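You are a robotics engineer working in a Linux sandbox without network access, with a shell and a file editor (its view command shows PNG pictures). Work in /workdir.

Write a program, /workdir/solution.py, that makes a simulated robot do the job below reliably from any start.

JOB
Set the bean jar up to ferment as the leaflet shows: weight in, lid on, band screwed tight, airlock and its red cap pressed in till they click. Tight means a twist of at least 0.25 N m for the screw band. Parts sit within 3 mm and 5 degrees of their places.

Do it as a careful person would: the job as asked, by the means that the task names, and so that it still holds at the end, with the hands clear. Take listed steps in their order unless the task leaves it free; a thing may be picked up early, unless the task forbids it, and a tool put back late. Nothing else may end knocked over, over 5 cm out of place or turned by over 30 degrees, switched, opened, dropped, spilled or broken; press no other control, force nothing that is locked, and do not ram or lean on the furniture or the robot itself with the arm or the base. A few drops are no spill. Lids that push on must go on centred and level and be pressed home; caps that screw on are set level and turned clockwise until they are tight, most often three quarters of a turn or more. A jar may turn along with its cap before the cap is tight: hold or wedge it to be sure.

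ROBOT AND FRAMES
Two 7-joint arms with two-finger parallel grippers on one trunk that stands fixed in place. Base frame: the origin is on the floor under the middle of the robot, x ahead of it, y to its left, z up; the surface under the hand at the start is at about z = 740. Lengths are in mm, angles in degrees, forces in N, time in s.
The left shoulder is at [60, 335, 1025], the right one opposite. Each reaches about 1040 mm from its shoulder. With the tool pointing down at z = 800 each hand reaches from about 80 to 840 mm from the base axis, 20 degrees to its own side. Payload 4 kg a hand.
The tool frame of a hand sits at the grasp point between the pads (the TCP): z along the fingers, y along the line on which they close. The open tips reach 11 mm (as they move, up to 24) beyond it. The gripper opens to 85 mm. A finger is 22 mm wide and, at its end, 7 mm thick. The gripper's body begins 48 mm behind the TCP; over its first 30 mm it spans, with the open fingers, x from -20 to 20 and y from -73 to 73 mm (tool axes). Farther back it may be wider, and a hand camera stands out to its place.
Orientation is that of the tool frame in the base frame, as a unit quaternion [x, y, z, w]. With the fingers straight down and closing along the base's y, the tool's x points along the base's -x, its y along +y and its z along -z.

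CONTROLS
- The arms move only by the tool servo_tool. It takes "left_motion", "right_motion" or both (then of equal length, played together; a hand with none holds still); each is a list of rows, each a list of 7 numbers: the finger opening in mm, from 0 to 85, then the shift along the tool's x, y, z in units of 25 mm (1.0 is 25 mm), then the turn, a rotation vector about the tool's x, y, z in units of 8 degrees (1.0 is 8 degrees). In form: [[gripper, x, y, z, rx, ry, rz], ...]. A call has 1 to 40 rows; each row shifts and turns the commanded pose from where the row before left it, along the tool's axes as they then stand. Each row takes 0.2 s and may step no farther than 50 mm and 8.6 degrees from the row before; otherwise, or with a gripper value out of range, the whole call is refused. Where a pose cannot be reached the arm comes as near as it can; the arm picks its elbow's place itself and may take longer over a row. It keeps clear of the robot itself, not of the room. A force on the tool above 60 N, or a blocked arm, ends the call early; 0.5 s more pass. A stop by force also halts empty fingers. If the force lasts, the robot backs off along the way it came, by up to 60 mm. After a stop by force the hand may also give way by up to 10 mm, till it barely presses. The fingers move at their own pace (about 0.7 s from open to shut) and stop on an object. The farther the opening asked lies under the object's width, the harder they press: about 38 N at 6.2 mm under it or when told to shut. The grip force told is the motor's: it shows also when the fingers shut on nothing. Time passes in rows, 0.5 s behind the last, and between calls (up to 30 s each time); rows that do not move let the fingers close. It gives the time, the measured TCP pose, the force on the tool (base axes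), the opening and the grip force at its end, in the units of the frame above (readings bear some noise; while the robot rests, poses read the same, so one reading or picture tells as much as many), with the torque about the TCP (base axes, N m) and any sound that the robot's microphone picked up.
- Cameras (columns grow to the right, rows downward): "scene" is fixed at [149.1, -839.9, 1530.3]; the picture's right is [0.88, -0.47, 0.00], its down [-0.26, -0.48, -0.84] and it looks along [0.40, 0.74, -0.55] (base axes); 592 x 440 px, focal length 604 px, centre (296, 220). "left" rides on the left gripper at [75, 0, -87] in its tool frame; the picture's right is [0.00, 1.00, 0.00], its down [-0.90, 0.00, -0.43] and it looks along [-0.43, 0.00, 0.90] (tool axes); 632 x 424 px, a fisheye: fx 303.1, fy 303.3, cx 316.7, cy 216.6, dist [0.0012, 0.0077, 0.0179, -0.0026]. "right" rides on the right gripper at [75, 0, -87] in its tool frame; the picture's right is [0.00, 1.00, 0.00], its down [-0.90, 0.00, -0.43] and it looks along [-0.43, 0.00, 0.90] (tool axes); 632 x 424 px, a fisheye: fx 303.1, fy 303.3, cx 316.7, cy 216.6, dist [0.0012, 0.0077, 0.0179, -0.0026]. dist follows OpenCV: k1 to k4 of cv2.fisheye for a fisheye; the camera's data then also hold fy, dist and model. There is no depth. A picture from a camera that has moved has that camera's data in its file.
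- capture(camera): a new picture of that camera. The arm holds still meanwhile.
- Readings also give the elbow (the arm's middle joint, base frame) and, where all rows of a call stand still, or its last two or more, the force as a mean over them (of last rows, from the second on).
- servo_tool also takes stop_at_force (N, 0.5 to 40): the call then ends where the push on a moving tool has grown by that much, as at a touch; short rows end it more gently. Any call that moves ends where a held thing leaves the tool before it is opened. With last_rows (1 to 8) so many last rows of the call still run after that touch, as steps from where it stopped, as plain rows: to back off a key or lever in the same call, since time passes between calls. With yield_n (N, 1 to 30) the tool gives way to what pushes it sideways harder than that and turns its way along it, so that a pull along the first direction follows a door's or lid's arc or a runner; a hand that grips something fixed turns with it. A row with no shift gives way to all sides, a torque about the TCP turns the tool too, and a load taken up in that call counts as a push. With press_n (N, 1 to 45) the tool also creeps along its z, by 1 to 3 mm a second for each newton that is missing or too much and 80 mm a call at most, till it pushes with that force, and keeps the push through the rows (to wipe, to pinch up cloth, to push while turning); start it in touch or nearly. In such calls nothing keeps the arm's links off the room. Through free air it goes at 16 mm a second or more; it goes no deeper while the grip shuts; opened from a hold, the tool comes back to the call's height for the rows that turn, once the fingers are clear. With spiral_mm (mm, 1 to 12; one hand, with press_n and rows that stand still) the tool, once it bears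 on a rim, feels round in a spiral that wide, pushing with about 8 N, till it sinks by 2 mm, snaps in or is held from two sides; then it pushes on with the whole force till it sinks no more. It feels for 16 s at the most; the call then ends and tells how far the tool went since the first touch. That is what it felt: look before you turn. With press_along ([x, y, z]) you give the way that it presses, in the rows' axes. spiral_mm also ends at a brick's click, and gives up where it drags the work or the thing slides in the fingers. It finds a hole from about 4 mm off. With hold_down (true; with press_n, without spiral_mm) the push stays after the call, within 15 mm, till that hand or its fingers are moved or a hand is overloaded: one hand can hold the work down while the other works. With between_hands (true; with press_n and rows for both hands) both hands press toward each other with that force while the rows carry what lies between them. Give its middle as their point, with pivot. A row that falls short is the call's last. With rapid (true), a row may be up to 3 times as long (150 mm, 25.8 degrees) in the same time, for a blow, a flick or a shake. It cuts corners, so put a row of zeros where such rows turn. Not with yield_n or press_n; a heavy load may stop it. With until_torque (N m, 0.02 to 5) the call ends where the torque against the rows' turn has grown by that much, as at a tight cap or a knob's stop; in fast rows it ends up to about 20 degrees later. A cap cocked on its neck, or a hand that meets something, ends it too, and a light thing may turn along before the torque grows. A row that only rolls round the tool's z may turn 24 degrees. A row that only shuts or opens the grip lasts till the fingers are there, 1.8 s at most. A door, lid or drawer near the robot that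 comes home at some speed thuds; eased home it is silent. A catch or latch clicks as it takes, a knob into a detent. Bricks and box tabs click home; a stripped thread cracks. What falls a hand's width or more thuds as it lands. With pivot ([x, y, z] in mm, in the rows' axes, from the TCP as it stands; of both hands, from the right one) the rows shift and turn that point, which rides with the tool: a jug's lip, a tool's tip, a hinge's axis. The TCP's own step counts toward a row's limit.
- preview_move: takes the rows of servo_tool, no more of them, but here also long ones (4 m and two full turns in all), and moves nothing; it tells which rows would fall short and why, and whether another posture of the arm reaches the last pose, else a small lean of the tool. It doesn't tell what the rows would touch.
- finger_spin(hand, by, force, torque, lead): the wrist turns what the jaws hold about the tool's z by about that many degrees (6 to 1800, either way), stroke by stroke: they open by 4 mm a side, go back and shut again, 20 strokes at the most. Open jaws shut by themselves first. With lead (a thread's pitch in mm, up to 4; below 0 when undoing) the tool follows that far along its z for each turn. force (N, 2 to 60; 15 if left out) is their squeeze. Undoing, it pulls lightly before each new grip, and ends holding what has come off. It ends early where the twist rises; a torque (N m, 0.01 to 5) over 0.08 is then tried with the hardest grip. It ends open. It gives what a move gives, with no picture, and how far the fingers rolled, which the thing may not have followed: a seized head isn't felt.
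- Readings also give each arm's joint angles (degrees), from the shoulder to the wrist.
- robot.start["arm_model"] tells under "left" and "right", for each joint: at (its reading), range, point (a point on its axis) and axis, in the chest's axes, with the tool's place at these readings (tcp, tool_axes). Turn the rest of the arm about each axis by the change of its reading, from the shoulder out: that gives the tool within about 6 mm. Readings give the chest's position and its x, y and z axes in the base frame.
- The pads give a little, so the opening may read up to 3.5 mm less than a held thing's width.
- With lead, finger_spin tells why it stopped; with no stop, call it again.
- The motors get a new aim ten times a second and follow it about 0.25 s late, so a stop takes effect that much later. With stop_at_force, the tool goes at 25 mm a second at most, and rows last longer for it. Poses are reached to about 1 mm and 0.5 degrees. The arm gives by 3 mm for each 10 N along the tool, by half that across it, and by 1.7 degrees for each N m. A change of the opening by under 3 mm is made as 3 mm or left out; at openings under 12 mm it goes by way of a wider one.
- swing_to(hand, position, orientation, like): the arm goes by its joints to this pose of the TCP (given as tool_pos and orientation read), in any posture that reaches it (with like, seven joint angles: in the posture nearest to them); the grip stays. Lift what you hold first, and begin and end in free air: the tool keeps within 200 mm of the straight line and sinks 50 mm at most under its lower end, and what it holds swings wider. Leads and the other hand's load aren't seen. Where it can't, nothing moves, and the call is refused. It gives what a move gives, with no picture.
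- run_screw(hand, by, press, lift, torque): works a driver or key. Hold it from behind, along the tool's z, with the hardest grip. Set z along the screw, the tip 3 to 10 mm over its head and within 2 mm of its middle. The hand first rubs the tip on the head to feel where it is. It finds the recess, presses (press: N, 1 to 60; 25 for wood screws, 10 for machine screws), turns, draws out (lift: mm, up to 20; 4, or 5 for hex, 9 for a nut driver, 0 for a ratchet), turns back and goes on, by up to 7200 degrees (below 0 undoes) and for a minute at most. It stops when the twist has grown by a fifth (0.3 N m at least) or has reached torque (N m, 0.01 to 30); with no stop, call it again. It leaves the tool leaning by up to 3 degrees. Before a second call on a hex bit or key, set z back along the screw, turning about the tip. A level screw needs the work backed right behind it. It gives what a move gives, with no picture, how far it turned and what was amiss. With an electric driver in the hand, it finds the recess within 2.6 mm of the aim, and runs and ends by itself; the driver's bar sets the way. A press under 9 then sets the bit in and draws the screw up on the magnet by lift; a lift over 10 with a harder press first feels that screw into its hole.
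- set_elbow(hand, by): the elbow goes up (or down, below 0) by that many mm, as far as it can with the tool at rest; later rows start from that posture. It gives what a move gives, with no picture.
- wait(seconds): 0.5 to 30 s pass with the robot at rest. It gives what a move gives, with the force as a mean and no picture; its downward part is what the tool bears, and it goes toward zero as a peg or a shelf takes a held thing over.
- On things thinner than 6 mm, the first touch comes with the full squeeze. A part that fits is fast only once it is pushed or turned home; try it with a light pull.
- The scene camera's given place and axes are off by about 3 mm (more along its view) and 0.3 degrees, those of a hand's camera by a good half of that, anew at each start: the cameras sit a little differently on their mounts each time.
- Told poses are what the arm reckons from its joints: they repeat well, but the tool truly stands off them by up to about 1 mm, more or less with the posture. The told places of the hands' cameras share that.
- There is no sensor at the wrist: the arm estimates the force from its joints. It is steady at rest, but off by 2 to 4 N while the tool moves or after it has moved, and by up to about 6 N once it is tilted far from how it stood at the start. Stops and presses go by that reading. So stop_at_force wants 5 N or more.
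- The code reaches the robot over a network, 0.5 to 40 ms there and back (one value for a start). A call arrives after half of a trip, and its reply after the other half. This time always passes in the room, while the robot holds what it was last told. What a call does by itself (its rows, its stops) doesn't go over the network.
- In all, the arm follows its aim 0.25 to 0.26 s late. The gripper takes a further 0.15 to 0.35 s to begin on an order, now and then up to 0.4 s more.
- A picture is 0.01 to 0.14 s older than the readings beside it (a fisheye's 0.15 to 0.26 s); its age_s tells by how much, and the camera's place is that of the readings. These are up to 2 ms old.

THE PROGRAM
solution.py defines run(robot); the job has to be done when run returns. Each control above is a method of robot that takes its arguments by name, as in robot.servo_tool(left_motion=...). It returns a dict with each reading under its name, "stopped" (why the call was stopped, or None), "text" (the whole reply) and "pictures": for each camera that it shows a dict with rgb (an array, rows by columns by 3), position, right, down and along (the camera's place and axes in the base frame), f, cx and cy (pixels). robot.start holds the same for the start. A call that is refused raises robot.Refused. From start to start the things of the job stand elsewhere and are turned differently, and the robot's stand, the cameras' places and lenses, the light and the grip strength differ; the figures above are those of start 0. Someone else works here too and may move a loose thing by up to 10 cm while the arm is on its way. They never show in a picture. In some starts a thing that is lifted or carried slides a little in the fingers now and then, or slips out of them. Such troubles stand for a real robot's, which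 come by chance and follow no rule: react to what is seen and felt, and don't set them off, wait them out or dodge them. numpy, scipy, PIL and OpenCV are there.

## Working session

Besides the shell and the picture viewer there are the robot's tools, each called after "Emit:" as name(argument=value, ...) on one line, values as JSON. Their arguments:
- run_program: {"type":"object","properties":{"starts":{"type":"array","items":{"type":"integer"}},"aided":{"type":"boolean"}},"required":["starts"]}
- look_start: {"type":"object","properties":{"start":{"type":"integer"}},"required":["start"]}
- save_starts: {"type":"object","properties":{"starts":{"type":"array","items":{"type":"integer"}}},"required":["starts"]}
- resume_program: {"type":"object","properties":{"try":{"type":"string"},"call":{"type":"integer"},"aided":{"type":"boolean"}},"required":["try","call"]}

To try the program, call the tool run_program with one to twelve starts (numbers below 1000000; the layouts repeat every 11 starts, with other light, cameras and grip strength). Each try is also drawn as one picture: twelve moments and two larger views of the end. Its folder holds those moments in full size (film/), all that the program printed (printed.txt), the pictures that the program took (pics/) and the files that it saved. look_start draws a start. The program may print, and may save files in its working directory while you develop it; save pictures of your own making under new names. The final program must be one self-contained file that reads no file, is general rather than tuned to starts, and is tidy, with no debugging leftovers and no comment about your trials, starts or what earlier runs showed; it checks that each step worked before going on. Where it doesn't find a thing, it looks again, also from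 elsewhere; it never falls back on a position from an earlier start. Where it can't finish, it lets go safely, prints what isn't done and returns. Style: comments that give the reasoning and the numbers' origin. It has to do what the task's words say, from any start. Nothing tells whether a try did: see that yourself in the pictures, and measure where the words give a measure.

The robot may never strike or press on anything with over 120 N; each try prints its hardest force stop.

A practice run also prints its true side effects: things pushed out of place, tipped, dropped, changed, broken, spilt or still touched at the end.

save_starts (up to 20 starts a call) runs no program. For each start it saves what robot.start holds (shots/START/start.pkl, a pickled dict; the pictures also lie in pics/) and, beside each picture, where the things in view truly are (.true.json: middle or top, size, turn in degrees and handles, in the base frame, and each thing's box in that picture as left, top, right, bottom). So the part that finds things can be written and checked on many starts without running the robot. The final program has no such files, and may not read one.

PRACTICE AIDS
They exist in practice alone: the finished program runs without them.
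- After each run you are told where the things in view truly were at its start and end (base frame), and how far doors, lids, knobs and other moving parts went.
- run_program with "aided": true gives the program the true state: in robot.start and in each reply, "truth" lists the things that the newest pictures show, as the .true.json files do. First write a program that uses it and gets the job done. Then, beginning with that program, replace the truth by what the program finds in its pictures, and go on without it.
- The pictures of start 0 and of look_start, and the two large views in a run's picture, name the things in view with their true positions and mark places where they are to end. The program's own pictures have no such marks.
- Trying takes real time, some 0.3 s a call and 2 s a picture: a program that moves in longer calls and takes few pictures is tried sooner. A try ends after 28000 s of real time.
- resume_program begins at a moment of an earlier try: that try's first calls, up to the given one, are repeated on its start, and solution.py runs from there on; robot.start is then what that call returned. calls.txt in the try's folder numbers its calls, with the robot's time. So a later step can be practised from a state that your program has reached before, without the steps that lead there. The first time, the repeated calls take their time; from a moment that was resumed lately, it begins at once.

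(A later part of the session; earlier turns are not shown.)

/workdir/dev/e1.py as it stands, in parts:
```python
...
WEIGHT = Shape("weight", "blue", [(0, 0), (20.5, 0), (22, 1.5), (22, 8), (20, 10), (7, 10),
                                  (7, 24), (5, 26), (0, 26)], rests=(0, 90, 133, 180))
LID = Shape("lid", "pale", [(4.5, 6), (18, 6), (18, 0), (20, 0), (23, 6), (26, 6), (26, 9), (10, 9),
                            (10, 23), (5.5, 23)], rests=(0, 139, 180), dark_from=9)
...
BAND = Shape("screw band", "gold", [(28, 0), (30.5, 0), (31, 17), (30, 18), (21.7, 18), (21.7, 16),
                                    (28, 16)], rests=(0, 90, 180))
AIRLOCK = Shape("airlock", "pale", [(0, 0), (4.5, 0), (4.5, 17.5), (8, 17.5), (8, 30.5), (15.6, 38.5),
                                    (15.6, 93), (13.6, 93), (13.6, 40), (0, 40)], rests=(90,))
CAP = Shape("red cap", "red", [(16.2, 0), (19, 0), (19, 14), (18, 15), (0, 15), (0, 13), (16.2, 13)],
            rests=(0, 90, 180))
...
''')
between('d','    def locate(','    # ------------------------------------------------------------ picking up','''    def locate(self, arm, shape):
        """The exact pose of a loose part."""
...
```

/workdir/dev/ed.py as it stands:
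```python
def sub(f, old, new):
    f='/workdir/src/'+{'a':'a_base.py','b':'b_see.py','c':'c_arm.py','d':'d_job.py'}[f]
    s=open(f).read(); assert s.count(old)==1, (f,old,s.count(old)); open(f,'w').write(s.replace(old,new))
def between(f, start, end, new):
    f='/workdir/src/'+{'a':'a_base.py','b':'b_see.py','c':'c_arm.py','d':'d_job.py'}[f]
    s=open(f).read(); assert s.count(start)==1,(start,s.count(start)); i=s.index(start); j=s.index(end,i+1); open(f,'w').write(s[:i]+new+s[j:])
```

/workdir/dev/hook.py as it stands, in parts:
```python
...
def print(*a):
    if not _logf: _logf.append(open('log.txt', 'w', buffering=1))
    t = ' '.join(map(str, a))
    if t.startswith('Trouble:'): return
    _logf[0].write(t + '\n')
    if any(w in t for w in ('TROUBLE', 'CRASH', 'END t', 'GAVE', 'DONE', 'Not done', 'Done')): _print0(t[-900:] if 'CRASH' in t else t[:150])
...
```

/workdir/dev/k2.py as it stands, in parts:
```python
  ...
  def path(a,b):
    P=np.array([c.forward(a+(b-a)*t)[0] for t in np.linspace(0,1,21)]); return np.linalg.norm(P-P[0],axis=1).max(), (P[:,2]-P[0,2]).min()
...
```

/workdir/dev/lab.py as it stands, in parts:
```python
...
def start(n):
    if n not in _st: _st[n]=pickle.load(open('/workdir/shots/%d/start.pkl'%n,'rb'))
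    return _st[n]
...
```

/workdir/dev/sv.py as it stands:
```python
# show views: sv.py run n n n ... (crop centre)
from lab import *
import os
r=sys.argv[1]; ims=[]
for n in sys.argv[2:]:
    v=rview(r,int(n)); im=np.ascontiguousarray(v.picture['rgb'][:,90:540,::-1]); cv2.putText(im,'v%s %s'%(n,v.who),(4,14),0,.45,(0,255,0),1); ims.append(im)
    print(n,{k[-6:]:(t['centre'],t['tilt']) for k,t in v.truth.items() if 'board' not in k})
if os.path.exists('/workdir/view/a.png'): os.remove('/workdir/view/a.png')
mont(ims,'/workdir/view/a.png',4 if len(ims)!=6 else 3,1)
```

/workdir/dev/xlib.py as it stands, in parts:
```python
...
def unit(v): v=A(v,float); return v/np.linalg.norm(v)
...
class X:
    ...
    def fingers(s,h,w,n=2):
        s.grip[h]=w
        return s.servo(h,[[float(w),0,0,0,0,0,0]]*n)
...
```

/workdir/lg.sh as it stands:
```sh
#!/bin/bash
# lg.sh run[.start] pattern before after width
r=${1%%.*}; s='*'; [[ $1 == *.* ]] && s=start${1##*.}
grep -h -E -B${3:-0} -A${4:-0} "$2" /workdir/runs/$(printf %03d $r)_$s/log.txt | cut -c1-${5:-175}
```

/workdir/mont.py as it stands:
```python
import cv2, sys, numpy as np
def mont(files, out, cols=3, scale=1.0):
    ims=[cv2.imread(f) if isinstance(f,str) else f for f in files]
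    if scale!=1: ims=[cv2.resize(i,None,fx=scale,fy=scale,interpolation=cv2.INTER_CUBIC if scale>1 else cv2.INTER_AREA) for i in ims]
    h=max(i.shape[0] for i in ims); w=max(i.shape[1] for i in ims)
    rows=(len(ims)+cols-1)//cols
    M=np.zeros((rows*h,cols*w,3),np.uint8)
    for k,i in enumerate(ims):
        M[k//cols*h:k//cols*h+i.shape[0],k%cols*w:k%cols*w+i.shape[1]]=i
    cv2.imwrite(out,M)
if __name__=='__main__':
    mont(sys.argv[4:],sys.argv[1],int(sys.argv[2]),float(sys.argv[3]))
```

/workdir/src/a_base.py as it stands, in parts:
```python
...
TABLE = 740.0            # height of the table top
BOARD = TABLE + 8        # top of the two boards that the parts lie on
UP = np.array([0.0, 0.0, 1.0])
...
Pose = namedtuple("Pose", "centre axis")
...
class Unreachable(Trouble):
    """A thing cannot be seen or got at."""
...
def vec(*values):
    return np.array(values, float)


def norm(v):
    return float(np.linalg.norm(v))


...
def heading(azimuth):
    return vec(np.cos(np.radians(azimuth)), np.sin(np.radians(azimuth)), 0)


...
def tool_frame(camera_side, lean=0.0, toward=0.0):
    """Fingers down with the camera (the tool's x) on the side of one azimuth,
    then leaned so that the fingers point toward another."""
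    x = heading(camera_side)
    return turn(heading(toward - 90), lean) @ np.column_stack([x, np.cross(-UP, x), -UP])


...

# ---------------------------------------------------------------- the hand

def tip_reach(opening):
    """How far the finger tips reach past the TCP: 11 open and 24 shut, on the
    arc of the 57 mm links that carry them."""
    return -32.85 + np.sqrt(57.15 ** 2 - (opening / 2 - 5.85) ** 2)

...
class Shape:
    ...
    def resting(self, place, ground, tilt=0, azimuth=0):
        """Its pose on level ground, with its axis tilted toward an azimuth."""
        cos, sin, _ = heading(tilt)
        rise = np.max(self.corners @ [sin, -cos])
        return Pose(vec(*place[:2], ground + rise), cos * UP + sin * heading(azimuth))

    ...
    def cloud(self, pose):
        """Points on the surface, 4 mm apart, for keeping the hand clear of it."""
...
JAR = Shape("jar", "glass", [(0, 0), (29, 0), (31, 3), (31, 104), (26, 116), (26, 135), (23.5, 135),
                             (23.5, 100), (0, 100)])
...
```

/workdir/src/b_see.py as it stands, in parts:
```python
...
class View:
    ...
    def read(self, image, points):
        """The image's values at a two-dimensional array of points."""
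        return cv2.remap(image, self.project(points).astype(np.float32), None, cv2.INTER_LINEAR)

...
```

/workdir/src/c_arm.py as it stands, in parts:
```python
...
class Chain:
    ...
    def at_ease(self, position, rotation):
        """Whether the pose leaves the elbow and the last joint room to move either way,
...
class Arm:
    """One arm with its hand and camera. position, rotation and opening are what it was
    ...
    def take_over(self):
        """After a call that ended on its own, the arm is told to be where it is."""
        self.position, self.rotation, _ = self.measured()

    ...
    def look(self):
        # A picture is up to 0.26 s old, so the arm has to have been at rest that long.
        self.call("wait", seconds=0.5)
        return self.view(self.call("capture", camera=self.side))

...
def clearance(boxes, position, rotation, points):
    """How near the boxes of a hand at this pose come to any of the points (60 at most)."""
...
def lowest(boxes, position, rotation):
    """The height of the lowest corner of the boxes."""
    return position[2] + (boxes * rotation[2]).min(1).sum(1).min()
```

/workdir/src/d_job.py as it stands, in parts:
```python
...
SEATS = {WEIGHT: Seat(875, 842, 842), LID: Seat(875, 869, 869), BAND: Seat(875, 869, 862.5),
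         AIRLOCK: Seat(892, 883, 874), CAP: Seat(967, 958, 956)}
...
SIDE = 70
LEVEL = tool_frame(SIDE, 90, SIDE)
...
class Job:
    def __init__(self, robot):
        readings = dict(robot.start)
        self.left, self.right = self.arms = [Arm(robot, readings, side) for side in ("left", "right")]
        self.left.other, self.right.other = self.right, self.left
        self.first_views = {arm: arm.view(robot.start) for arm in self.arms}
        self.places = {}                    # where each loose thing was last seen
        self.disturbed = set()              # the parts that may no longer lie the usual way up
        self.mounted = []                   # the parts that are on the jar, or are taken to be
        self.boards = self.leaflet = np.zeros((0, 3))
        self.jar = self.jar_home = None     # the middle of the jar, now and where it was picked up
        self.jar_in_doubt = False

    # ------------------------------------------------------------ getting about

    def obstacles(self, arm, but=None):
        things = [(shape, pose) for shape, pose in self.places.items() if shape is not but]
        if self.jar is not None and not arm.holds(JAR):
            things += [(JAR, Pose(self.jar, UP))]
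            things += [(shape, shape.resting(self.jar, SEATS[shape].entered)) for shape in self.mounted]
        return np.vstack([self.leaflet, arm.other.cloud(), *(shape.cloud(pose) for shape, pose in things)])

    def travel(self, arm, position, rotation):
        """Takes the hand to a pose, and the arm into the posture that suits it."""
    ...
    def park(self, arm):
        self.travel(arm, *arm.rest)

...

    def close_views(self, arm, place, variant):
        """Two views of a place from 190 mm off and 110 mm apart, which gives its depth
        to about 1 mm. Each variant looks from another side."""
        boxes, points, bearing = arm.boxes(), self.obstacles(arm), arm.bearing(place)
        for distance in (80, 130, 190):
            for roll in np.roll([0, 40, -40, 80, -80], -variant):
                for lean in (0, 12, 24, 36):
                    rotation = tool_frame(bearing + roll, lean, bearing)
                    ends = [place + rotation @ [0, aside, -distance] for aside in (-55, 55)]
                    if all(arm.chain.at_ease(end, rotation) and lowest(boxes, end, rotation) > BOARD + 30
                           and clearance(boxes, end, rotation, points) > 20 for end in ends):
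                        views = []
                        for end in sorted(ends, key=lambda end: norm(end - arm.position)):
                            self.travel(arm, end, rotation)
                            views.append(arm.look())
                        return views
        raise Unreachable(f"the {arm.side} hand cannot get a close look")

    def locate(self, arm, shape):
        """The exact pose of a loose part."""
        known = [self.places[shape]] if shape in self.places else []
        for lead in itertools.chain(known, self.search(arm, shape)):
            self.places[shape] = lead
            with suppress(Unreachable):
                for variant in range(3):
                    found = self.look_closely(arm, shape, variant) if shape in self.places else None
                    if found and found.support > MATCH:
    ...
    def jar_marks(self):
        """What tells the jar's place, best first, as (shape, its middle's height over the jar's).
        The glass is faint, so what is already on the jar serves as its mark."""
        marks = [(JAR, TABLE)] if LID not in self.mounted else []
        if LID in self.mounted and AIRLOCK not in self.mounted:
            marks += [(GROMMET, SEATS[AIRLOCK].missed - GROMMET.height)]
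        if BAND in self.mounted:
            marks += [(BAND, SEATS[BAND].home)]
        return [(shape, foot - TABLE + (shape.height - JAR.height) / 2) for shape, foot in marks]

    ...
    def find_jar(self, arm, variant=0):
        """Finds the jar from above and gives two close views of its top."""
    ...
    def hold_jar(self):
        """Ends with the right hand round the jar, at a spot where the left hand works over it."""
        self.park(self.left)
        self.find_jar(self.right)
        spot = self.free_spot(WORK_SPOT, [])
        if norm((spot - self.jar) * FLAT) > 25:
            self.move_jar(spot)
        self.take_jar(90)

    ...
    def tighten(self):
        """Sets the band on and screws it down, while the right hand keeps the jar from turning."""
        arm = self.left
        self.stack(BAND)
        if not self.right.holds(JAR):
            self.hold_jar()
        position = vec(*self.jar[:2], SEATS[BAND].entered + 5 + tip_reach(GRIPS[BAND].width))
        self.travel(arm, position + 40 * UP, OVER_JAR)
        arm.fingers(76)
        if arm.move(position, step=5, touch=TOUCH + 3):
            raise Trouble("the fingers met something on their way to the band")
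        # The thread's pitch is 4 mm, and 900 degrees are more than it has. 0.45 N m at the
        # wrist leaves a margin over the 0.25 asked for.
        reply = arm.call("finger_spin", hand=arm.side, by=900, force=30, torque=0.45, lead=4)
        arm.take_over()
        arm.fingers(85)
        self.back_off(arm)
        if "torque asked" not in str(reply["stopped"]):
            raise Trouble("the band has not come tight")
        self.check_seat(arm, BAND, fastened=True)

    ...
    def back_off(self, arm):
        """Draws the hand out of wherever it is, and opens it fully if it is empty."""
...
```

```bash
cd /workdir && cat src/b_see.py | sed -n 1,393p
```

```text
# ---------------------------------------------------------------- pictures

class View:
    """A hand camera's picture. hands holds (position, rotation, opening) of each
    hand at that moment, the camera's own first. mount is the camera's place in the
    tool frame and cast its colour cast, each None until it has been measured."""

    def __init__(self, picture, hands, mount, cast):
        self.picture, self.hands = picture, hands
        self.axes = np.array([picture[key] for key in ("right", "down", "along")], float)
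        self.eye = np.array(picture["position"], float) if mount is None else hands[0][0] + hands[0][1] @ mount
        self.rgb = cv2.GaussianBlur(picture["rgb"].astype(np.float32), (0, 0), 0.6)
        self.cast = self.table_colour() if cast is None else cast
        self.colours = self.classify()

    def project(self, points):
        x, y, z = np.moveaxis((points - self.eye) @ self.axes.T, -1, 0)
        r = np.hypot(x, y) + 1e-9
        t = np.minimum(np.arctan2(r, z), 1.4)
        p = self.picture
        scale = t * np.polyval([*p["dist"][::-1], 1], t * t) / r
        return np.stack([p["cx"] + p["f"] * scale * x, p["cy"] + p["fy"] * scale * y], -1)

    def read(self, image, points):
        """The image's values at a two-dimensional array of points."""
        return cv2.remap(image, self.project(points).astype(np.float32), None, cv2.INTER_LINEAR)

    def sees(self, points, margin=1.5):
        """Which points lie in the picture and not behind a hand."""
        pixels = self.project(points)
        rows, columns = self.rgb.shape[:2]
        # The lens leaves the corners black from 63 degrees off its axis on.
        seen = ((pixels > 4) & (pixels < [columns - 5, rows - 5])).all(-1)
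        seen &= unit(points - self.eye) @ self.axes[2] > 0.5
        for i, (position, rotation, opening) in enumerate(self.hands):
            eye = (self.eye - position) @ rotation
            slope = 1 / ((points[seen] - self.eye) @ rotation + 1e-9)
            free = np.ones(len(slope), bool)
            for low, high in hand_boxes(opening)[:None if i else -1]:
                a, b = (low - margin - eye) * slope, (high + margin - eye) * slope
                enter, leave = np.minimum(a, b).max(1), np.maximum(a, b).min(1)
                free &= (enter > np.minimum(leave, 1)) | (leave < 0)
            seen[seen] = free
        return seen

    def table_colour(self):
        """The logarithm of the table's median colour, which gives the camera's cast."""
        x, y = np.mgrid[300:800:15, -400:400:15]
        points = np.stack([x, y, np.full(x.shape, TABLE)], -1)
        return np.log(np.median(self.read(self.rgb, points)[self.sees(points)], 0) + 4)

    def classify(self):
        """How much each pixel looks like each material, from 0 to 1. The bounds lie
        between the materials' measured colours, all taken relative to the table:
        (red, blue) is (-0.25, 0) for a board, (-0.18, 0.15) for white and grey,
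        (0, -0.35) for the band, (-0.3, -0.3) for the beans' cut ends, and the glass
        takes about 0.1 off the red of whatever lies behind it."""
        log = np.log(self.rgb + 4) - self.cast.astype(np.float32)
        red, blue, light = log[..., 0] - log[..., 1], log[..., 2] - log[..., 1], log.mean(-1)
        # Where the band mirrors a lamp it is as white as the picture gets.
        glare = ramp(self.rgb[..., 0] / np.percentile(self.rgb[..., 0], 99.95), 0.8, 0.92) * ramp(light, 0.3, 0.5)
        colours = {
            "dark": ramp(light, -0.6, -1.0),
            "blue": ramp(blue - red, 0.5, 0.75),
            "red": ramp(red, 0.3, 0.55),
            "bean": ramp(red, -0.15, -0.25) * ramp(blue, -0.1, -0.22),
            "glass": ramp(red, 0.03, -0.17),
            "board": ramp(red, -0.14, -0.2) * ramp(np.abs(blue), 0.11, 0.07) * ramp(light, -0.1, 0.1),
            "pale": (ramp(blue, 0.05, 0.11) * ramp(red, -0.06, -0.12) * ramp(blue - red, 0.6, 0.45)
                     * ramp(light, -0.4, 0.1)),
            "gold": np.maximum(ramp(blue, -0.12, -0.25) * ramp(red, -0.25, -0.15), glare) * ramp(red, 0.5, 0.3),
        }
        return {name: image.astype(np.float32) for name, image in colours.items()}


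# ---------------------------------------------------------------- fitting a shape

STEP = 0.5                                  # pixels between samples across an edge
OFFSETS = np.arange(-48, 49) * STEP


def edge_strength(view, points, across):
    """Along a line across each edge point: how strong an edge lies at each offset
    (0 to 1), the gradient itself, the lines, and the size of a pixel there."""
    pixel = np.linalg.norm(points - view.eye, axis=1) / view.picture["f"]
    lines = points[:, None] + (across * pixel[:, None])[:, None] * OFFSETS[:, None]
    rgb = view.read(view.rgb, lines)
    gradient = np.linalg.norm(gaussian_filter1d(rgb, 1.4, axis=1, order=1), axis=2) / STEP
    relative = gradient / (rgb.mean(2) + 25)
    return relative / (relative + 0.06), gradient, lines, pixel


def peak_offsets(score, gradient, width):
    """For each line the best edge within width pixels: its offset and score."""
    peak = np.zeros(score.shape, bool)
    peak[:, 1:-1] = (gradient[:, 1:-1] > gradient[:, :-2]) & (gradient[:, 1:-1] >= gradient[:, 2:])
    score = score * peak * (np.abs(OFFSETS) <= width)
    best = np.clip((score * np.exp(-(OFFSETS / width) ** 2)).argmax(1), 1, len(OFFSETS) - 2)
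    rows = np.arange(len(best))
    a, b, c = (gradient[rows, best + k] for k in (-1, 0, 1))
    vertex = np.clip(0.5 * (a - c) / np.minimum(a - 2 * b + c, -1e-6), -1, 1)
    return OFFSETS[best] + STEP * vertex, score[rows, best]


Evidence = namedtuple("Evidence", "score step gradient motion contrast view pixel")


def evidence(shape, pose, views):
    """What the views show across the edges that the shape would have at this pose.
    motion tells by how many pixels each edge moves for a shift (3 numbers, mm)
    and a tilt (2 numbers, radians, toward the x and y of the shape's frame)."""
    frame = frame_of(pose.axis)
    found = []
    for number, view in enumerate(views):
        points, across, dark, contrast = shape.edges((view.eye - pose.centre) @ frame)
        arms, across = points @ frame.T, across @ frame.T
        seen = view.sees(pose.centre + arms)
        if seen.sum() < 10:
            continue
        arms, across, dark, contrast = arms[seen], across[seen], dark[seen], contrast[seen]
        score, gradient, lines, pixel = edge_strength(view, pose.centre + arms, across)
        # A true edge has the part's colour just inside it and, where it is
        # an outline, not just outside.
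        own = np.where(dark[:, None], view.read(view.colours["dark"], lines),
                       view.read(view.colours[shape.colour], lines))
        near, wide = uniform_filter1d(own, 5, axis=1), uniform_filter1d(own, 12, axis=1)
        score = score * (0.2 + 0.8 * np.roll(near, 5, 1))
        score *= np.where(contrast[:, None], 1 - 0.8 * np.roll(near, -5, 1), 0.4)
        step = (np.roll(wide, 6, 1) - np.roll(wide, -6, 1)) * contrast[:, None]
        step[:, :6] = step[:, -6:] = 0
        twist = np.cross(arms, across)
        motion = np.column_stack([across, twist @ frame[:, 1], -twist @ frame[:, 0]]) / pixel[:, None]
        found.append((score, step, gradient, motion, contrast, np.full(len(score), number),
                      view.project(pose.centre + arms)))
    return Evidence(*(np.concatenate(column) for column in zip(*found))) if found else None


def moved(pose, change):
    return Pose(pose.centre + change[:3], unit(pose.axis + frame_of(pose.axis)[:, :2] @ change[3:]))


Fit = namedtuple("Fit", "centre axis support merit", defaults=[-np.inf])
support_of, merit_of = attrgetter("support"), attrgetter("merit")


def fit(shape, guess, views, shift, tilt, axes=np.eye(3)):
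    """The pose near guess at which the shape's edges match the views. shift (mm) and
    tilt (degrees) are how far off the guess may be along each of the axes (columns).
    support is the share of the outline that is found, in the worst of the views. merit
    ranks fits from different guesses; it counts inner edges too, which tell which way is up."""
    spread = (axes * np.square(shift)) @ axes.T
    sway = (axes * np.square(np.radians(tilt))) @ axes.T
    random = np.random.default_rng(0)
    pose, covariance = Pose(guess.centre, guess.axis), None

    def belief(pose):
        """The guess as covariance and mean of a change to this pose."""
        sideways = frame_of(pose.axis)[:, :2]
        matrix = np.zeros((5, 5))
        matrix[:3, :3], matrix[3:, 3:] = spread, sideways.T @ sway @ sideways
        return matrix, np.r_[guess.centre - pose.centre, guess.axis @ sideways]

    # Coarse to fine: try many poses against blurred edges and close in on the best,
    # since the nearest edge is often a shadow's or the background's.
    for blur in (3, 2.5, 2, 1.5, 1, 0.7):
        seen = evidence(shape, pose, views)
        if seen is None:
            return Fit(*pose, 0.0)
        prior, mean = belief(pose)
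        if covariance is None:
            covariance = prior
        table = gaussian_filter1d(seen.score, blur / STEP, axis=1) * np.sqrt(blur) + 0.5 * seen.step
        table[:, [0, -1]] = 0
        changes = random.multivariate_normal(np.zeros(5), covariance, 1500)
        cells = np.clip(np.rint((changes @ seen.motion.T - OFFSETS[0]) / STEP), 0, len(OFFSETS) - 1)
        total = table[np.arange(len(table)), cells.astype(int)].sum(1) / max(seen.contrast.sum(), 20)
        total -= 0.004 * np.sum((changes - mean) @ np.linalg.inv(prior) * (changes - mean), 1)
        best = changes[np.argsort(total)[-30:]]
        before = frame_of(pose.axis)[:, :2]
        pose = moved(pose, best.mean(0))
        carry = np.eye(5)
        carry[3:, 3:] = frame_of(pose.axis)[:, :2].T @ before
        covariance = carry @ (1.5 * np.cov(best.T) + 0.1 * covariance) @ carry.T
    # Then least squares on the edges' exact places. Neighbouring points err alike,
    # so eight of them count as one measurement of half a pixel.
    for width in (3, 2.5, 2, 2):
        seen = evidence(shape, pose, views)
        if seen is None:
            return Fit(*pose, 0.0)
        offset, score = peak_offsets(seen.score, seen.gradient, width)
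        prior, mean = belief(pose)
        stiffness, change = np.linalg.inv(prior), np.zeros(5)
        for _ in range(4):
            weight = score / (1 + ((offset - seen.motion @ change) / 0.7) ** 2) / (8 * 0.5 ** 2)
            weighted = seen.motion.T * weight
            change = np.linalg.solve(weighted @ seen.motion + stiffness, weighted @ offset + stiffness @ mean)
        pose = moved(pose, change)
    # An edge is found if it lies within 1.2 pixels or 0.6 mm, which the outlines are good to.
    near = np.maximum(1.2, 0.6 * np.linalg.norm(seen.motion[:, :3], axis=1))
    match = (np.abs(offset - seen.motion @ change) < near) & (score > 0.15)
    shares = [match[seen.contrast & (seen.view == k)].sum() / max(20, np.sum(seen.contrast & (seen.view == k)))
              for k in range(len(views))]
    # Edges within 2.5 pixels of each other are one in the picture. An inner edge may well not
    # show, so missing it costs less. A fit that has turned far from its guess is suspect.
    found = np.column_stack([seen.pixel, 1000 * seen.view])[match]
    merit = (np.sum(1 / np.sum(cdist(found, found) < 2.5, 1)) - np.sum(np.where(seen.contrast, 1, 0.45)[~match])
             - 0.03 * angle(pose.axis, guess.axis) ** 2)
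    return Fit(*pose, float(min(shares)), merit)


# Straight edges of a finger pad that its own camera sees, each from one end to the
# other as (x, distance out from the pad's face, distance back from the tip), and
# the direction from its dark to its bright side: the rubber's tip and far side,
# then both long sides and the rear end of the grey strip behind the rubber.
PAD_EDGES = [((-6, 0, 0.3), (6, 0, 0.3), (0, 0, 1)),
             ((-10.65, 0, 6), (-10.65, 0, 28), (-1, 0, 0)),
             ((11, 1.65, 6), (11, 1.65, 32), (0, 1, 0)),
             ((11, 6.8, 13), (11, 6.8, 32), (0, -1, 0)),
             ((11, 2.8, 37.5), (11, 5.3, 37.5), (0, 0, 1))]


def measure_mount(view):
    """The camera's true place in the tool frame, told from where the open fingers
    show; None if they are not made out. The told place may be 4 mm off."""
    position, rotation, opening = view.hands[0]
    lines = [(np.linspace(a, b, int(norm(vec(*a) - b) / 1.5) + 3), vec(*a) - b, bright)
             for a, b, bright in PAD_EDGES]
    points, across = [], []
    for side in (1, -1):
        for line, along, bright in lines:
            at = position + ((line * [1, 1, -1] + [0, opening / 2, tip_reach(opening)]) * [1, side, 1]) @ rotation.T
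            normal = unit(np.cross(rotation @ (along * [1, side, -1]), view.eye - at))
            points.append(at)
            across.append(normal * np.sign(normal @ rotation @ (vec(*bright) * [1, side, 1]))[:, None])
    points, across = np.vstack(points), np.vstack(across)
    shift = np.zeros(3)
    for first in (True, False, False):
        score, gradient, samples, pixel = edge_strength(view, points + shift, across)
        score *= np.gradient(view.read(view.rgb, samples).sum(2), axis=1) > 0
        motion = across / pixel[:, None]
        if first:
            changes = np.mgrid[-7:7.1:0.5, -7:7.1:0.5, -7:7.1:0.5].reshape(3, -1).T
            cells = np.clip(np.rint((changes @ motion.T - OFFSETS[0]) / STEP), 0, len(OFFSETS) - 1)
            shift = changes[score[np.arange(len(score)), cells.astype(np.int16)].sum(1).argmax()]
            continue
        offset, score = peak_offsets(score, gradient, 2.5)
        weighted = motion.T * score / (1 + (offset / 0.7) ** 2)
        shift = shift + np.linalg.solve(weighted @ motion + 0.1 * np.eye(3), weighted @ offset)
    made_out = np.mean((np.abs(offset) < 1) & (score > 0.2)) > 0.6
    return (view.eye - shift - position) @ rotation if made_out else None


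# ---------------------------------------------------------------- finding things

CELL = 2.5                                  # mm a cell in a plan of the table
PAD = 24                                    # cells from a pattern's middle to its edge
WHOLE_TABLE = (vec(210, -700), vec(1000, 700))
KERNEL_X, KERNEL_Y = np.mgrid[-PAD:PAD + 1, -PAD:PAD + 1] * CELL


def ring(inner, outer):
    r = np.hypot(KERNEL_X, KERNEL_Y)
    return (r >= inner) & (r <= outer)


def lying_airlock(azimuth):
    """The pattern of an airlock whose cup points to this azimuth."""
    x, y, _ = heading(azimuth)
    along, aside = KERNEL_X * x + KERNEL_Y * y, np.abs(KERNEL_Y * x - KERNEL_X * y)
    outside = aside - np.interp(along, [-47, -30, -16, -8, 47], [4, 6, 8, 16, 16])
    body = (np.abs(along) < 43) & (outside < -2)
    border = (np.abs(along) < 58) & (outside < 14) & ((np.abs(along) > 51) | (outside > 4))
    return [("pale", 16, body & (along > -8), 0.75), ("pale", 16, body & (along <= -8), 0.35),
            ("pale", 16, border, -1.2), ("dark", 16, body, -1)]


def convex(mask):
    """The mask with each of its patches filled out to its convex hull."""
    filled = np.zeros(mask.shape, np.uint8)
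    for contour in cv2.findContours(mask.astype(np.uint8), cv2.RETR_EXTERNAL, cv2.CHAIN_APPROX_SIMPLE)[0]:
        cv2.fillConvexPoly(filled, cv2.convexHull(contour), 1)
    return filled > 0


def tumbled_patterns(shape):
    """Patterns for the unusual ways in which a part can lie: its colour within its outline,
    but not from 12 mm outside it on, which is as far as a slanting view smears it."""
    for tilt in shape.rests[1:]:
        for azimuth in range(0, 360, 30) if tilt < 180 else [0]:
            points = shape.cloud(shape.resting(UP, 0, tilt, azimuth))
            body = np.zeros(KERNEL_X.shape, np.uint8)
            body[tuple(np.rint(points[:, :2].T / CELL).astype(int) + PAD)] = 1
            body = cv2.morphologyEx(body, cv2.MORPH_CLOSE, np.ones((2, 2)))
            outside, height = distance_transform_edt(~convex(body)) * CELL, round(points[:, 2].mean())
            yield tilt, azimuth, [(shape.colour, height, distance_transform_edt(body) > 1.5, 1),
                                  (shape.colour, height, (outside > 12) & (outside < 20), -1)]


# How each thing looks from above at a tilt and azimuth of its axis: terms of
# (colour, height over the boards, area, weight) that add up to about 1 on a match.
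PATTERNS = {
    WEIGHT: [(0, 0, [("blue", 8, ring(0, 18), 1), ("blue", 8, ring(32, 42), -1)])],
    LID: [(0, 0, [("pale", 9, ring(15, 23), 0.85), ("dark", 14, ring(0, 10), 0.35), ("pale", 9, ring(33, 43), -1)])],
    BAND: [(0, 0, [("gold", 14, ring(22, 29), 1.1), ("gold", 14, ring(10, 16), -0.6), ("gold", 14, ring(40, 48), -1)])],
    CAP: [(0, 0, [("red", 10, ring(0, 15), 1), ("red", 10, ring(27, 37), -1), ("gold", 10, ring(27, 37), -1)])],
    AIRLOCK: [(90, azimuth, lying_airlock(azimuth)) for azimuth in range(0, 360, 12)],
    JAR: [(0, 0, [("bean", 93, ring(0, 25), 1.2), ("bean", 93, ring(32, 42), -1.2)])],
    PEG: [(0, 0, [("dark", 20, ring(0, 4), 0.8), ("board", 20, ring(7, 10), 0.2), ("board", 0, ring(25, 35), 0.2),
                  ("pale", 0, ring(7, 25), -0.5), ("dark", 20, ring(8, 13), -0.8)])],
}


def around(place, reach):
    return place[:2] - reach, place[:2] + reach


class Plan:
    """What some views show of an area of the table, laid out as seen from above.
    jar is where the jar stands, if it is in the way rather than looked for."""

    def __init__(self, views, area=WHOLE_TABLE, jar=None):
        self.views, self.jar, self.layers = views, jar, {}
        low, high = area[0] - PAD * CELL, area[1] + PAD * CELL
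        x, y = np.mgrid[low[0]:high[0]:CELL, low[1]:high[1]:CELL]
        self.ground = np.stack([x, y, np.full(x.shape, BOARD)], -1)
        self.paper = {}
        for view in views:
            # The leaflet shows every part again. It is where half of a 90 mm square
            # is white; the lid, the largest white part, fills a quarter of one.
            white, seen = (cv2.blur(layer, (36, 36)) for layer in self.lay_out(view, "pale", 0))
            self.paper[view] = white > 0.45 * seen + 0.05

    def lay_out(self, view, colour, height):
        """A colour's share at each cell of a level plane, and whether the cell is seen."""
        grid = self.ground + height * UP
        coarse = grid[::2, ::2]
        seen = view.sees(coarse, 4)
        if self.jar is not None:
            for z in np.arange(TABLE + 20, min(TABLE + 240, view.eye[2]), 20):
                passing = view.eye + (coarse - view.eye) * (view.eye[2] - z) / (view.eye[2] - BOARD - height)
                seen &= np.linalg.norm((passing - self.jar)[..., :2], axis=-1) > (34 if z < TABLE + 150 else 21)
        seen = seen.repeat(2, 0).repeat(2, 1)[:len(grid), :grid.shape[1]].astype(np.float32)
        return view.read(view.colours[colour], grid) * seen, seen

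    def layer(self, view, colour, height):
        if (view, colour, height) not in self.layers:
            self.layers[view, colour, height] = self.lay_out(view, colour, height)
        return self.layers[view, colour, height]

    def matches(self, shape, raised=0, any_way=False):
        """For each way that the thing may lie, raised by so much over the boards: roughly
        where it would be and how well it matches there, over all views. Best first."""
        allowed = np.zeros(self.ground.shape[:2], bool)
        allowed[PAD:-PAD, PAD:-PAD] = True
        off_paper = {view: 1 - cv2.dilate(paper.astype(np.float32), np.ones((7, 7)))
                     for view, paper in self.paper.items()}
        found = []
        for tilt, azimuth, terms in [*PATTERNS[shape], *(tumbled_patterns(shape) if any_way else [])]:
            total, count = 0, 0.15
            for view in self.views:
                score, trust = 0, None
                for colour, height, mask, weight in terms:
                    kernel = (mask / mask.sum()).astype(np.float32)
                    layers = self.layer(view, colour, height + raised)
                    share, seen = (cv2.filter2D(layer, -1, kernel) for layer in layers)
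                    score = score + weight * share / (seen + 0.02)
                    if trust is None:
                        trust = ramp(seen, 0.4, 0.9) * off_paper[view]
                total, count = total + score * trust, count + trust
            score = 1.15 * total / count * allowed
            cell = np.unravel_index(score.argmax(), score.shape)
            pose = shape.resting(self.ground[cell], TABLE if shape is JAR else BOARD + raised, tilt, azimuth)
            found.append(Fit(*pose, float(score[cell])))
        return sorted(found, key=support_of, reverse=True)

    def find(self, shape, raised=0, any_way=False):
        return self.matches(shape, raised, any_way)[0]

    def boards(self):
        """Points on the boards. They are convex, which fills in what parts and shadows hide."""
        share, seen = np.sum([self.layer(view, "board", 0) for view in self.views], 0)
        mask = cv2.morphologyEx((share > 0.5 * seen + 0.1).astype(np.uint8), cv2.MORPH_OPEN, np.ones((5, 5)))
        return self.ground[::2, ::2][convex(mask)[::2, ::2]]

    def leaflet(self):
        """Points on the leaflet, which leans back from its foot by 0.73 mm a mm up to 265 mm."""
        paper = convex(np.any(list(self.paper.values()), 0))
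        columns = [(paper[:, j].argmax(), j) for j in range(0, paper.shape[1], 4) if paper[:, j].any()]
        foot = np.array([self.ground[cell] - [8, 0, 8] for cell in columns]).reshape(-1, 3)
        # White nearer than the boards' middle is the robot's own arm.
        return np.vstack([foot[foot[:, 0] > 700] + [0.73 * rise, 0, rise] for rise in range(0, 270, 10)])
```

```bash
cd /workdir && ./lg.sh 46.4 "DONE beside" 0 62 150 | grep -v "find peg" | head -70; cd dev && python3 sv.py 46.4 44 45 50 51 52 53 | cut -c1-10
```

```text
DONE beside airlock 135 3 10 [421.6 14.3 764.4] [480.0 -41.0 807.5]
 336.1   fit52 airlock look_closely<locate v[44, 45] s 0.16 m -12 c [418.6 15.0 754.6] d [-0.5 -1.8 -9.0] tilt 88.3 err [-0.4 0.0 -1.4]
 341.8   fit53 airlock look_closely<locate v[46, 47] s 0.14 m -20 c [418.3 14.3 754.7] d [-0.9 -2.6 -8.9] tilt 86.7 err [-0.7 -0.7 -1.3]
 348.2   fit54 airlock look_closely<locate v[48, 49] s 0.13 m -20 c [418.5 15.0 754.8] d [-0.6 -1.9 -8.8] tilt 88.7 err [-0.5 -0.0 -1.2]
 366.3   fit55 airlock look_closely<locate v[52, 53] s 0.22 m -1 c [418.9 15.0 755.2] d [-1.1 -2.5 -8.4] tilt 87.0 err [-0.1 0.0 -0.8]
 372.6   fit56 airlock look_closely<locate v[54, 55] s 0.12 m -24 c [418.9 14.8 754.9] d [-1.1 -2.7 -8.7] tilt 87.8 err [-0.1 -0.2 -1.1]
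 378.9   fit57 airlock look_closely<locate v[56, 57] s 0.15 m -20 c [418.7 14.8 754.9] d [-1.3 -2.7 -8.7] tilt 88.2 err [-0.3 -0.2 -1.1]
 444.9   fit58 airlock look_closely<locate v[70, 71] s 0.23 m -127 c [861.6 -193.6 760.5] d [-0.9 6.4 -3.1] tilt 108.7 err [442.6 -208.6 4.5]
 453.2 #287 TROUBLE close_views<look_closely: the right hand cannot get a close look
 461.0 #293 TROUBLE locate<grasp: the airlock is not made out anywhere
 484.7   fit59 airlock look_closely<locate v[78, 79] s 0.20 m -7 c [418.7 15.0 755.0] d [-1.3 -2.5 -8.6] tilt 88.0 err [-0.3 0.0 -1.0]
 490.9   fit60 airlock look_closely<locate v[80, 81] s 0.13 m -18 c [418.9 14.9 755.1] d [-1.1 -2.6 -8.5] tilt 88.1 err [-0.1 -0.1 -0.9]
 496.6   fit61 airlock look_closely<locate v[82, 83] s 0.21 m -2 c [418.8 15.2 754.8] d [-1.2 -2.3 -8.8] tilt 88.3 err [-0.2 0.2 -1.2]
 564.9 #359 TROUBLE close_views<look_closely: the right hand cannot get a close look
 564.9 #359 TROUBLE locate<grasp: the airlock is not made out anywhere
 589.5   fit62 airlock look_closely<locate v[98, 99] s 0.20 m -3 c [418.8 15.2 754.8] d [-1.2 -2.3 -8.8] tilt 87.7 err [-0.2 0.2 -1.2]
 595.4   fit63 airlock look_closely<locate v[100, 101] s 0.15 m -11 c [418.9 15.2 755.0] d [-1.1 -2.3 -8.6] tilt 88.2 err [-0.1 0.2 -1.0]
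 601.1   fit64 airlock look_closely<locate v[102, 103] s 0.13 m -18 c [418.7 15.2 754.7] d [-1.3 -2.3 -8.9] tilt 88.2 err [-0.3 0.2 -1.3]
 668.0   fit65 airlock look_closely<locate v[116, 117] s 0.25 m -127 c [861.5 -192.3 760.9] d [-1.0 5.2 -2.7] tilt 109.7 err [442.5 -207.3 4.9]
 676.3 #435 TROUBLE close_views<look_closely: the right hand cannot get a close look
 689.9 #447 TROUBLE locate<grasp: the airlock is not made out anywhere
 712.4   fit66 airlock look_closely<locate v[126, 127] s 0.19 m -3 c [419.0 15.0 754.9] d [-1.0 -2.5 -8.7] tilt 87.0 err [0.0 0.0 -1.1]
 717.9   fit67 airlock look_closely<locate v[128, 129] s 0.10 m -21 c [418.7 15.0 754.5] d [-1.3 -2.5 -9.1] tilt 87.8 err [-0.3 0.0 -1.5]
 723.5   fit68 airlock look_closely<locate v[130, 131] s 0.14 m -16 c [418.6 15.0 754.7] d [-1.4 -2.5 -8.9] tilt 88.3 err [-0.4 0.0 -1.3]
 783.3   fit69 airlock look_closely<locate v[142, 143] s 0.16 m -155 c [861.0 -190.5 757.3] d [-1.5 4.5 -6.3] tilt 104.4 err [442.0 -205.5 1.3]
 792.2 #517 TROUBLE close_views<look_closely: the right hand cannot get a close look
 800.7 #523 TROUBLE locate<grasp: the airlock is not made out anywhere
 823.0   fit70 airlock look_closely<locate v[150, 151] s 0.20 m -5 c [418.5 15.0 754.8] d [1.0 -2.5 -8.8] tilt 87.1 err [-0.5 -0.0 -1.2]
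 828.8   fit71 airlock look_closely<locate v[152, 153] s 0.18 m -2 c [418.5 15.2 754.8] d [-1.5 -2.3 -8.8] tilt 87.6 err [-0.5 0.2 -1.2]
 834.4   fit72 airlock look_closely<locate v[154, 155] s 0.15 m -19 c [418.6 15.0 754.8] d [-1.4 -2.5 -8.8] tilt 87.8 err [-0.4 0.0 -1.2]
 904.7   fit73 airlock look_closely<locate v[166, 167] s 0.24 m -137 c [861.0 -183.9 760.8] d [-4.0 6.1 -2.8] tilt 107.4 err [442.0 -198.9 4.8]
 913.7 #595 TROUBLE close_views<look_closely: the right hand cannot get a close look
 913.7 #595 TROUBLE locate<grasp: the airlock is not made out anywhere
 937.7   fit74 airlock look_closely<locate v[172, 173] s 0.24 m 6 c [418.7 15.0 755.0] d [-1.3 -2.5 -8.6] tilt 88.1 err [-0.3 0.0 -1.0]
 944.0   fit75 airlock look_closely<locate v[174, 175] s 0.19 m -2 c [418.7 15.0 755.0] d [-1.3 -2.5 -8.6] tilt 88.8 err [-0.3 0.0 -1.0]
 949.6   fit76 airlock look_closely<locate v[176, 177] s 0.17 m 1 c [418.7 15.1 754.8] d [-1.3 -2.4 -8.8] tilt 88.5 err [-0.3 0.1 -1.2]
1008.0   fit77 airlock look_closely<locate v[188, 189] s 0.19 m -165 c [860.1 -192.0 759.1] d [-2.4 3.0 -4.5] tilt 97.3 err [441.1 -207.0 3.1]
1015.5 #665 TROUBLE close_views<look_closely: the right hand cannot get a close look
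1028.8 #677 TROUBLE locate<grasp: the airlock is not made out anywhere
1051.0   fit78 airlock look_closely<locate v[198, 199] s 0.25 m 9 c [418.7 15.1 754.8] d [-1.3 -2.4 -8.8] tilt 87.6 err [-0.3 0.1 -1.2]
1056.3   fit79 airlock look_closely<locate v[200, 201] s 0.15 m -12 c [418.8 15.3 754.8] d [-1.2 -2.2 -8.8] tilt 87.8 err [-0.2 0.3 -1.2]
1061.7   fit80 airlock look_closely<locate v[202, 203] s 0.15 m -18 c [418.7 15.1 754.9] d [-1.3 -2.4 -8.7] tilt 87.8 err [-0.3 0.1 -1.1]
44 {'an ja
45 {'an ja
50 {'an ja
51 {'an ja
52 {'an ja
53 {'an ja
```

View /workdir/view/a.png

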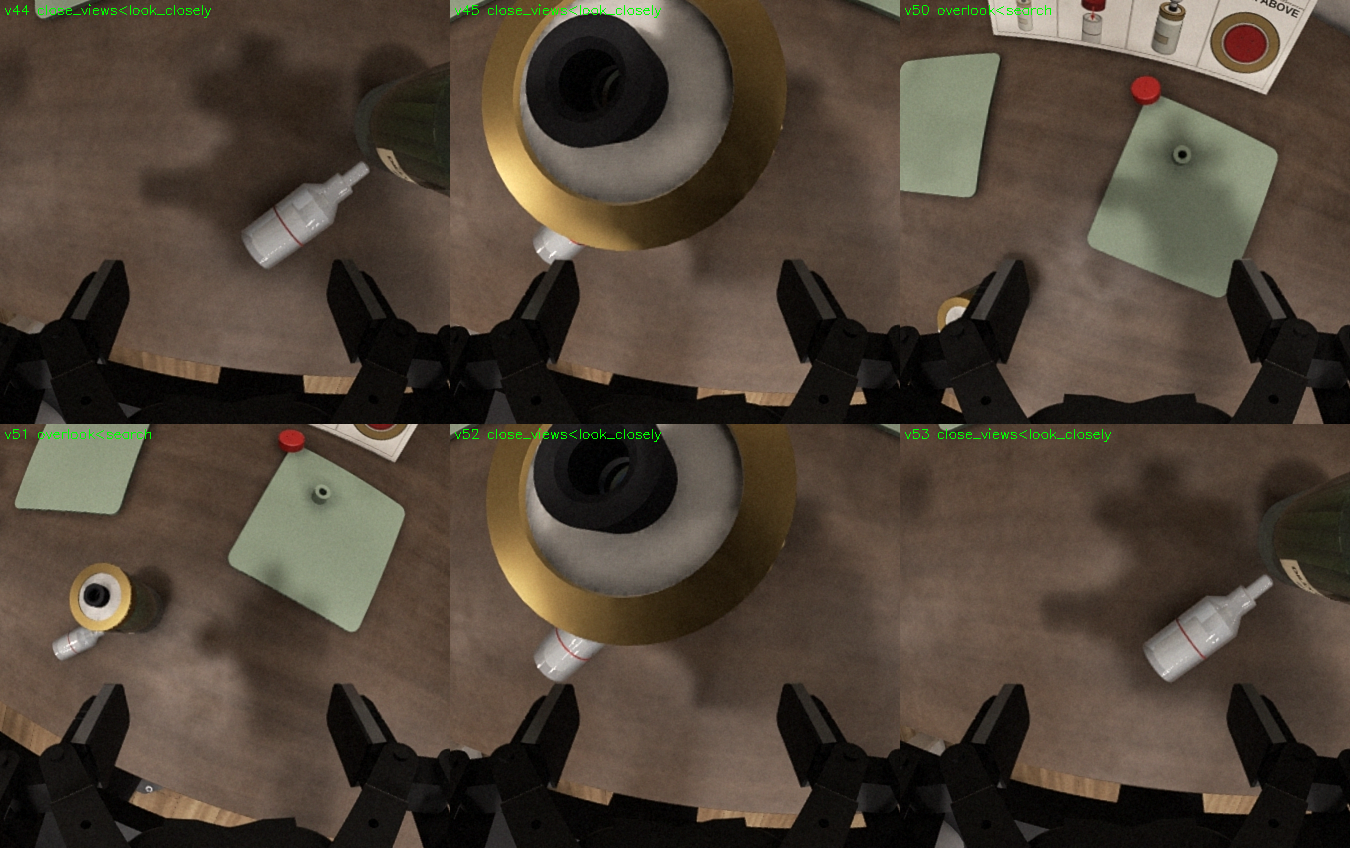

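```bash
cd /workdir && python3 - <<'E'
import sys; sys.path.insert(0,'dev')
from ed import *
between('d','    def close_views(self, arm, place, variant):','    def locate(self, arm, shape):','''    def close_views(self, arm, place, variant):
        """Two views of a place from 190 mm off and 110 mm apart, which gives its depth
        to about 1 mm. Each variant looks from another side, past the jar if it can."""
        boxes, points, bearing = arm.boxes(), self.obstacles(arm), arm.bearing(place)
        tall = points[points[:, 2] > place[2] + 60]

        def suits(end, rotation, must_see_all):
            # A part fills 8 degrees to each side of the line of sight; 0.99 is the cosine.
            eye = end + rotation @ CAMERA
            hidden = must_see_all and np.any(unit(tall - eye) @ unit(place - eye) > 0.99)
            return (not hidden and lowest(boxes, end, rotation) > BOARD + 30 and arm.chain.at_ease(end, rotation)
                    and clearance(boxes, end, rotation, points) > 20)

        for must_see_all, distance, roll, lean in itertools.product(
                (True, False), (80, 130, 190), np.roll([0, 40, -40, 80, -80], -variant), (0, 12, 24, 36)):
            rotation = tool_frame(bearing + roll, lean, bearing)
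            ends = [place + rotation @ [0, aside, -distance] for aside in (-55, 55)]
            if all(suits(end, rotation, must_see_all) for end in ends):
                views = []
                for end in sorted(ends, key=lambda end: norm(end - arm.position)):
                    self.travel(arm, end, rotation)
                    views.append(arm.look())
                return views
        raise Unreachable(f"the {arm.side} hand cannot get a close look")

''')
sub('a','''# ---------------------------------------------------------------- the hand

''','''# ---------------------------------------------------------------- the hand

CAMERA = vec(75, 0, -87)                    # its nominal place in the tool frame


''')
sub('d','''            self.park(self.left)
            self.find_jar(self.right)

    def free_hands''','''            self.park(self.left)
            self.find_jar(self.right)
            self.park(self.right)

    def free_hands''')
sub('d','''            marks += [(BAND, SEATS[BAND].home)]''','''            marks += [(BAND, SEATS[BAND].home if self.screwed else SEATS[BAND].entered)]''')
sub('d','''        self.jar_in_doubt = False

    # ---''','''        self.jar_in_doubt = False
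        self.screwed = False                # whether the band has been turned down its thread

    # ---''')
sub('d','''        arm.take_over()
        arm.fingers(85)
        self.back_off(arm)
        if "torque''','''        self.screwed = True
        arm.take_over()
        arm.fingers(85)
        self.back_off(arm)
        if "torque''')
E
awk 'length>120' src/*.py; grep -n "def \|^class" dev/util.py | head -30; ls dev; ls shots | head -30
```

```text
6:def load(pat): return pickle.load(open(sorted(glob.glob(pat))[0],'rb'))
7:def proj(p,X):
13:def rect(p,o,u,v,ur,vr,s=4,grid=10,gamma=1.0):
29:def truth0(n):
beside.py
cock.py
crowd.py
cs.py
e1.py
e10.py
e11.py
e12.py
e13.py
e14.py
e15.py
e16.py
e2.py
e3.py
e4.py
e5.py
e6.py
e7.py
e8.py
e9.py
ed.py
hook.py
k1.py
k2.py
k3.py
kin.py
lab.py
model9.py
prov.py
roll.py
sf.py
show.py
st.py
sv.py
t1.py
t10.py
t11.py
t12.py
t13.py
t14.py
t15.py
t16.py
t17.py
t2.py
t3.py
t4.py
t5.py
t6.py
t7.py
t8.py
t9.py
tl.py
tumble.py
util.py
v.py
xlib.py
0
1
10
11
12
13
14
15
16
17
18
19
2
20
21
22
23
24
25
26
27
28
29
3
30
31
32
33
34
35
```

```bash
cd /workdir/dev && cat > t18.py <<'E'
# offline: which close views are chosen for parts round the jar, and whether they are clear of it
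from lab import *
exec(compile(open('/workdir/src/d_job.py').read(),'d','exec'))
import time
class Rob: pass
r=Rob(); r.start=start(0); job=Job(r)
def setpose(arm,p,R,w=85):
    arm.position,arm.rotation=p,R; arm.readings[arm.side+'_tool_pos']=p; arm.readings[arm.side+'_orientation']=Rotation.from_matrix(R).as_quat(); arm.readings[arm.side+'_gripper_width']=w
got=[]
Job.travel=lambda s,a,p,R: got.append((p,R)); Arm.look=lambda s: None
def occl(shape,pose,eye):
    P=shape.cloud(pose)[::5]; t=np.linspace(0,1,60)[:,None,None]; L=eye+(P-eye)*t
    rad=np.linalg.norm((L-job.jar)[...,:2],axis=-1); top=892 if LID in job.mounted else 875
    hid=((rad<31)&(L[...,2]<880))|((rad<10)&(L[...,2]<top))
    if AIRLOCK in job.mounted: hid|=(rad<16)&(L[...,2]<967)
    return hid.any(0).mean()
for side,shape,mounted,hold in [('right',AIRLOCK,[WEIGHT,LID,BAND],0),('right',CAP,[WEIGHT,LID,BAND,AIRLOCK],0),('left',BAND,[WEIGHT,LID],0),('left',LID,[WEIGHT],1)]:
  for jar in (vec(480,-40,807.5),vec(425,-90,807.5)):
    arm=getattr(job,side); job.mounted=mounted; job.jar=jar
    for a in job.arms: setpose(a,*a.rest); a.load=None
    if hold: setpose(job.right,vec(*jar[:2],832)-9*heading(SIDE),LEVEL,62); job.right.hold(JAR,Pose(jar,UP))
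    for gap in (3,40):
        out=[]; t=time.time()
        for az in range(0,360,30):
            pose=shape.resting(jar+heading(az)*(31+gap+shape.radius),TABLE,90 if shape is AIRLOCK else 0,az+90)
            job.places={shape:pose}; got.clear()
            try: job.close_views(arm,pose.centre,0)
            except Unreachable: out.append('  --  '); continue
            out.append('%3d/%-2d'%(round(norm((got[0][0]+got[1][0])/2-pose.centre)),100*max(occl(shape,pose,p+R@CAMERA) for p,R in got)))
        print(side[0],shape.name[-4:],hold,jar[:2].astype(int),'%2d'%gap,' '.join(out),'%.1fs'%((time.time()-t)/12))
E
python3 t18.py
```

```text
r lock 0 [480 -40]  3 190/0  190/0  190/0  190/0  190/0  130/63 130/75  80/30 130/44 130/34 190/0  190/0  0.2s
r lock 0 [480 -40] 40  80/0   80/0   80/0   80/0   80/0   80/0   80/0   80/0   80/0   80/0   80/0   80/0  0.0s
r lock 0 [425 -90]  3 190/0  190/0  190/0  190/0  190/0  130/63 130/74  80/28 130/52 130/38 190/0  190/0  0.2s
r lock 0 [425 -90] 40  80/0   80/0   80/0   80/0   80/0   80/0   80/0   80/0   80/0   80/0   80/0   80/0  0.0s
r  cap 0 [480 -40]  3   --     --     --   190/100 190/0  130/62 190/21 190/0  190/4  190/69 190/0  190/100 0.4s
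r  cap 0 [480 -40] 40  80/0   80/0  190/0   80/0   80/0  190/0  130/0   80/0  190/0  130/0   80/0  190/0  0.2s
r  cap 0 [425 -90]  3   --     --     --   190/100 190/0  130/61 190/21 190/0  190/10 190/75 190/0  190/100 0.3s
r  cap 0 [425 -90] 40 190/0   80/0  190/0   80/0   80/0  190/0  130/0  130/0  190/0  190/0   80/0  190/0  0.1s
l band 0 [480 -40]  3 130/0  130/0  130/0  130/0  130/0   80/4   80/1  130/0  130/0  190/0  190/0  130/0  0.1s
l band 0 [480 -40] 40  80/0   80/0   80/0   80/0   80/0   80/0   80/0   80/0   80/0  130/0  130/0   80/0  0.1s
l band 0 [425 -90]  3 130/0  130/0  130/0   80/0   80/2  130/0  130/0  130/0  130/0  190/33   --   190/4  0.2s
l band 0 [425 -90] 40  80/0   80/0   80/0   80/0   80/0   80/0   80/0   80/0  130/0  190/0    --   190/0  0.1s
l lid 1 [480 -40]  3 130/0  130/0  130/0  130/0  130/0  130/95 130/64 190/7  190/3  190/58 190/10 190/0  0.2s
l lid 1 [480 -40] 40  80/0   80/0   80/0   80/0   80/0   80/0   80/0  130/0  190/0  190/22 190/0  130/0  0.1s
l lid 1 [425 -90]  3 130/0  130/0  130/0  130/0  130/0   80/24 130/79 190/0  190/0  190/0  190/2  190/10 0.2s
l lid 1 [425 -90] 40  80/0   80/0   80/0   80/0   80/0   80/0  130/0  190/0  190/0  190/0  190/0  130/0  0.1s
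```

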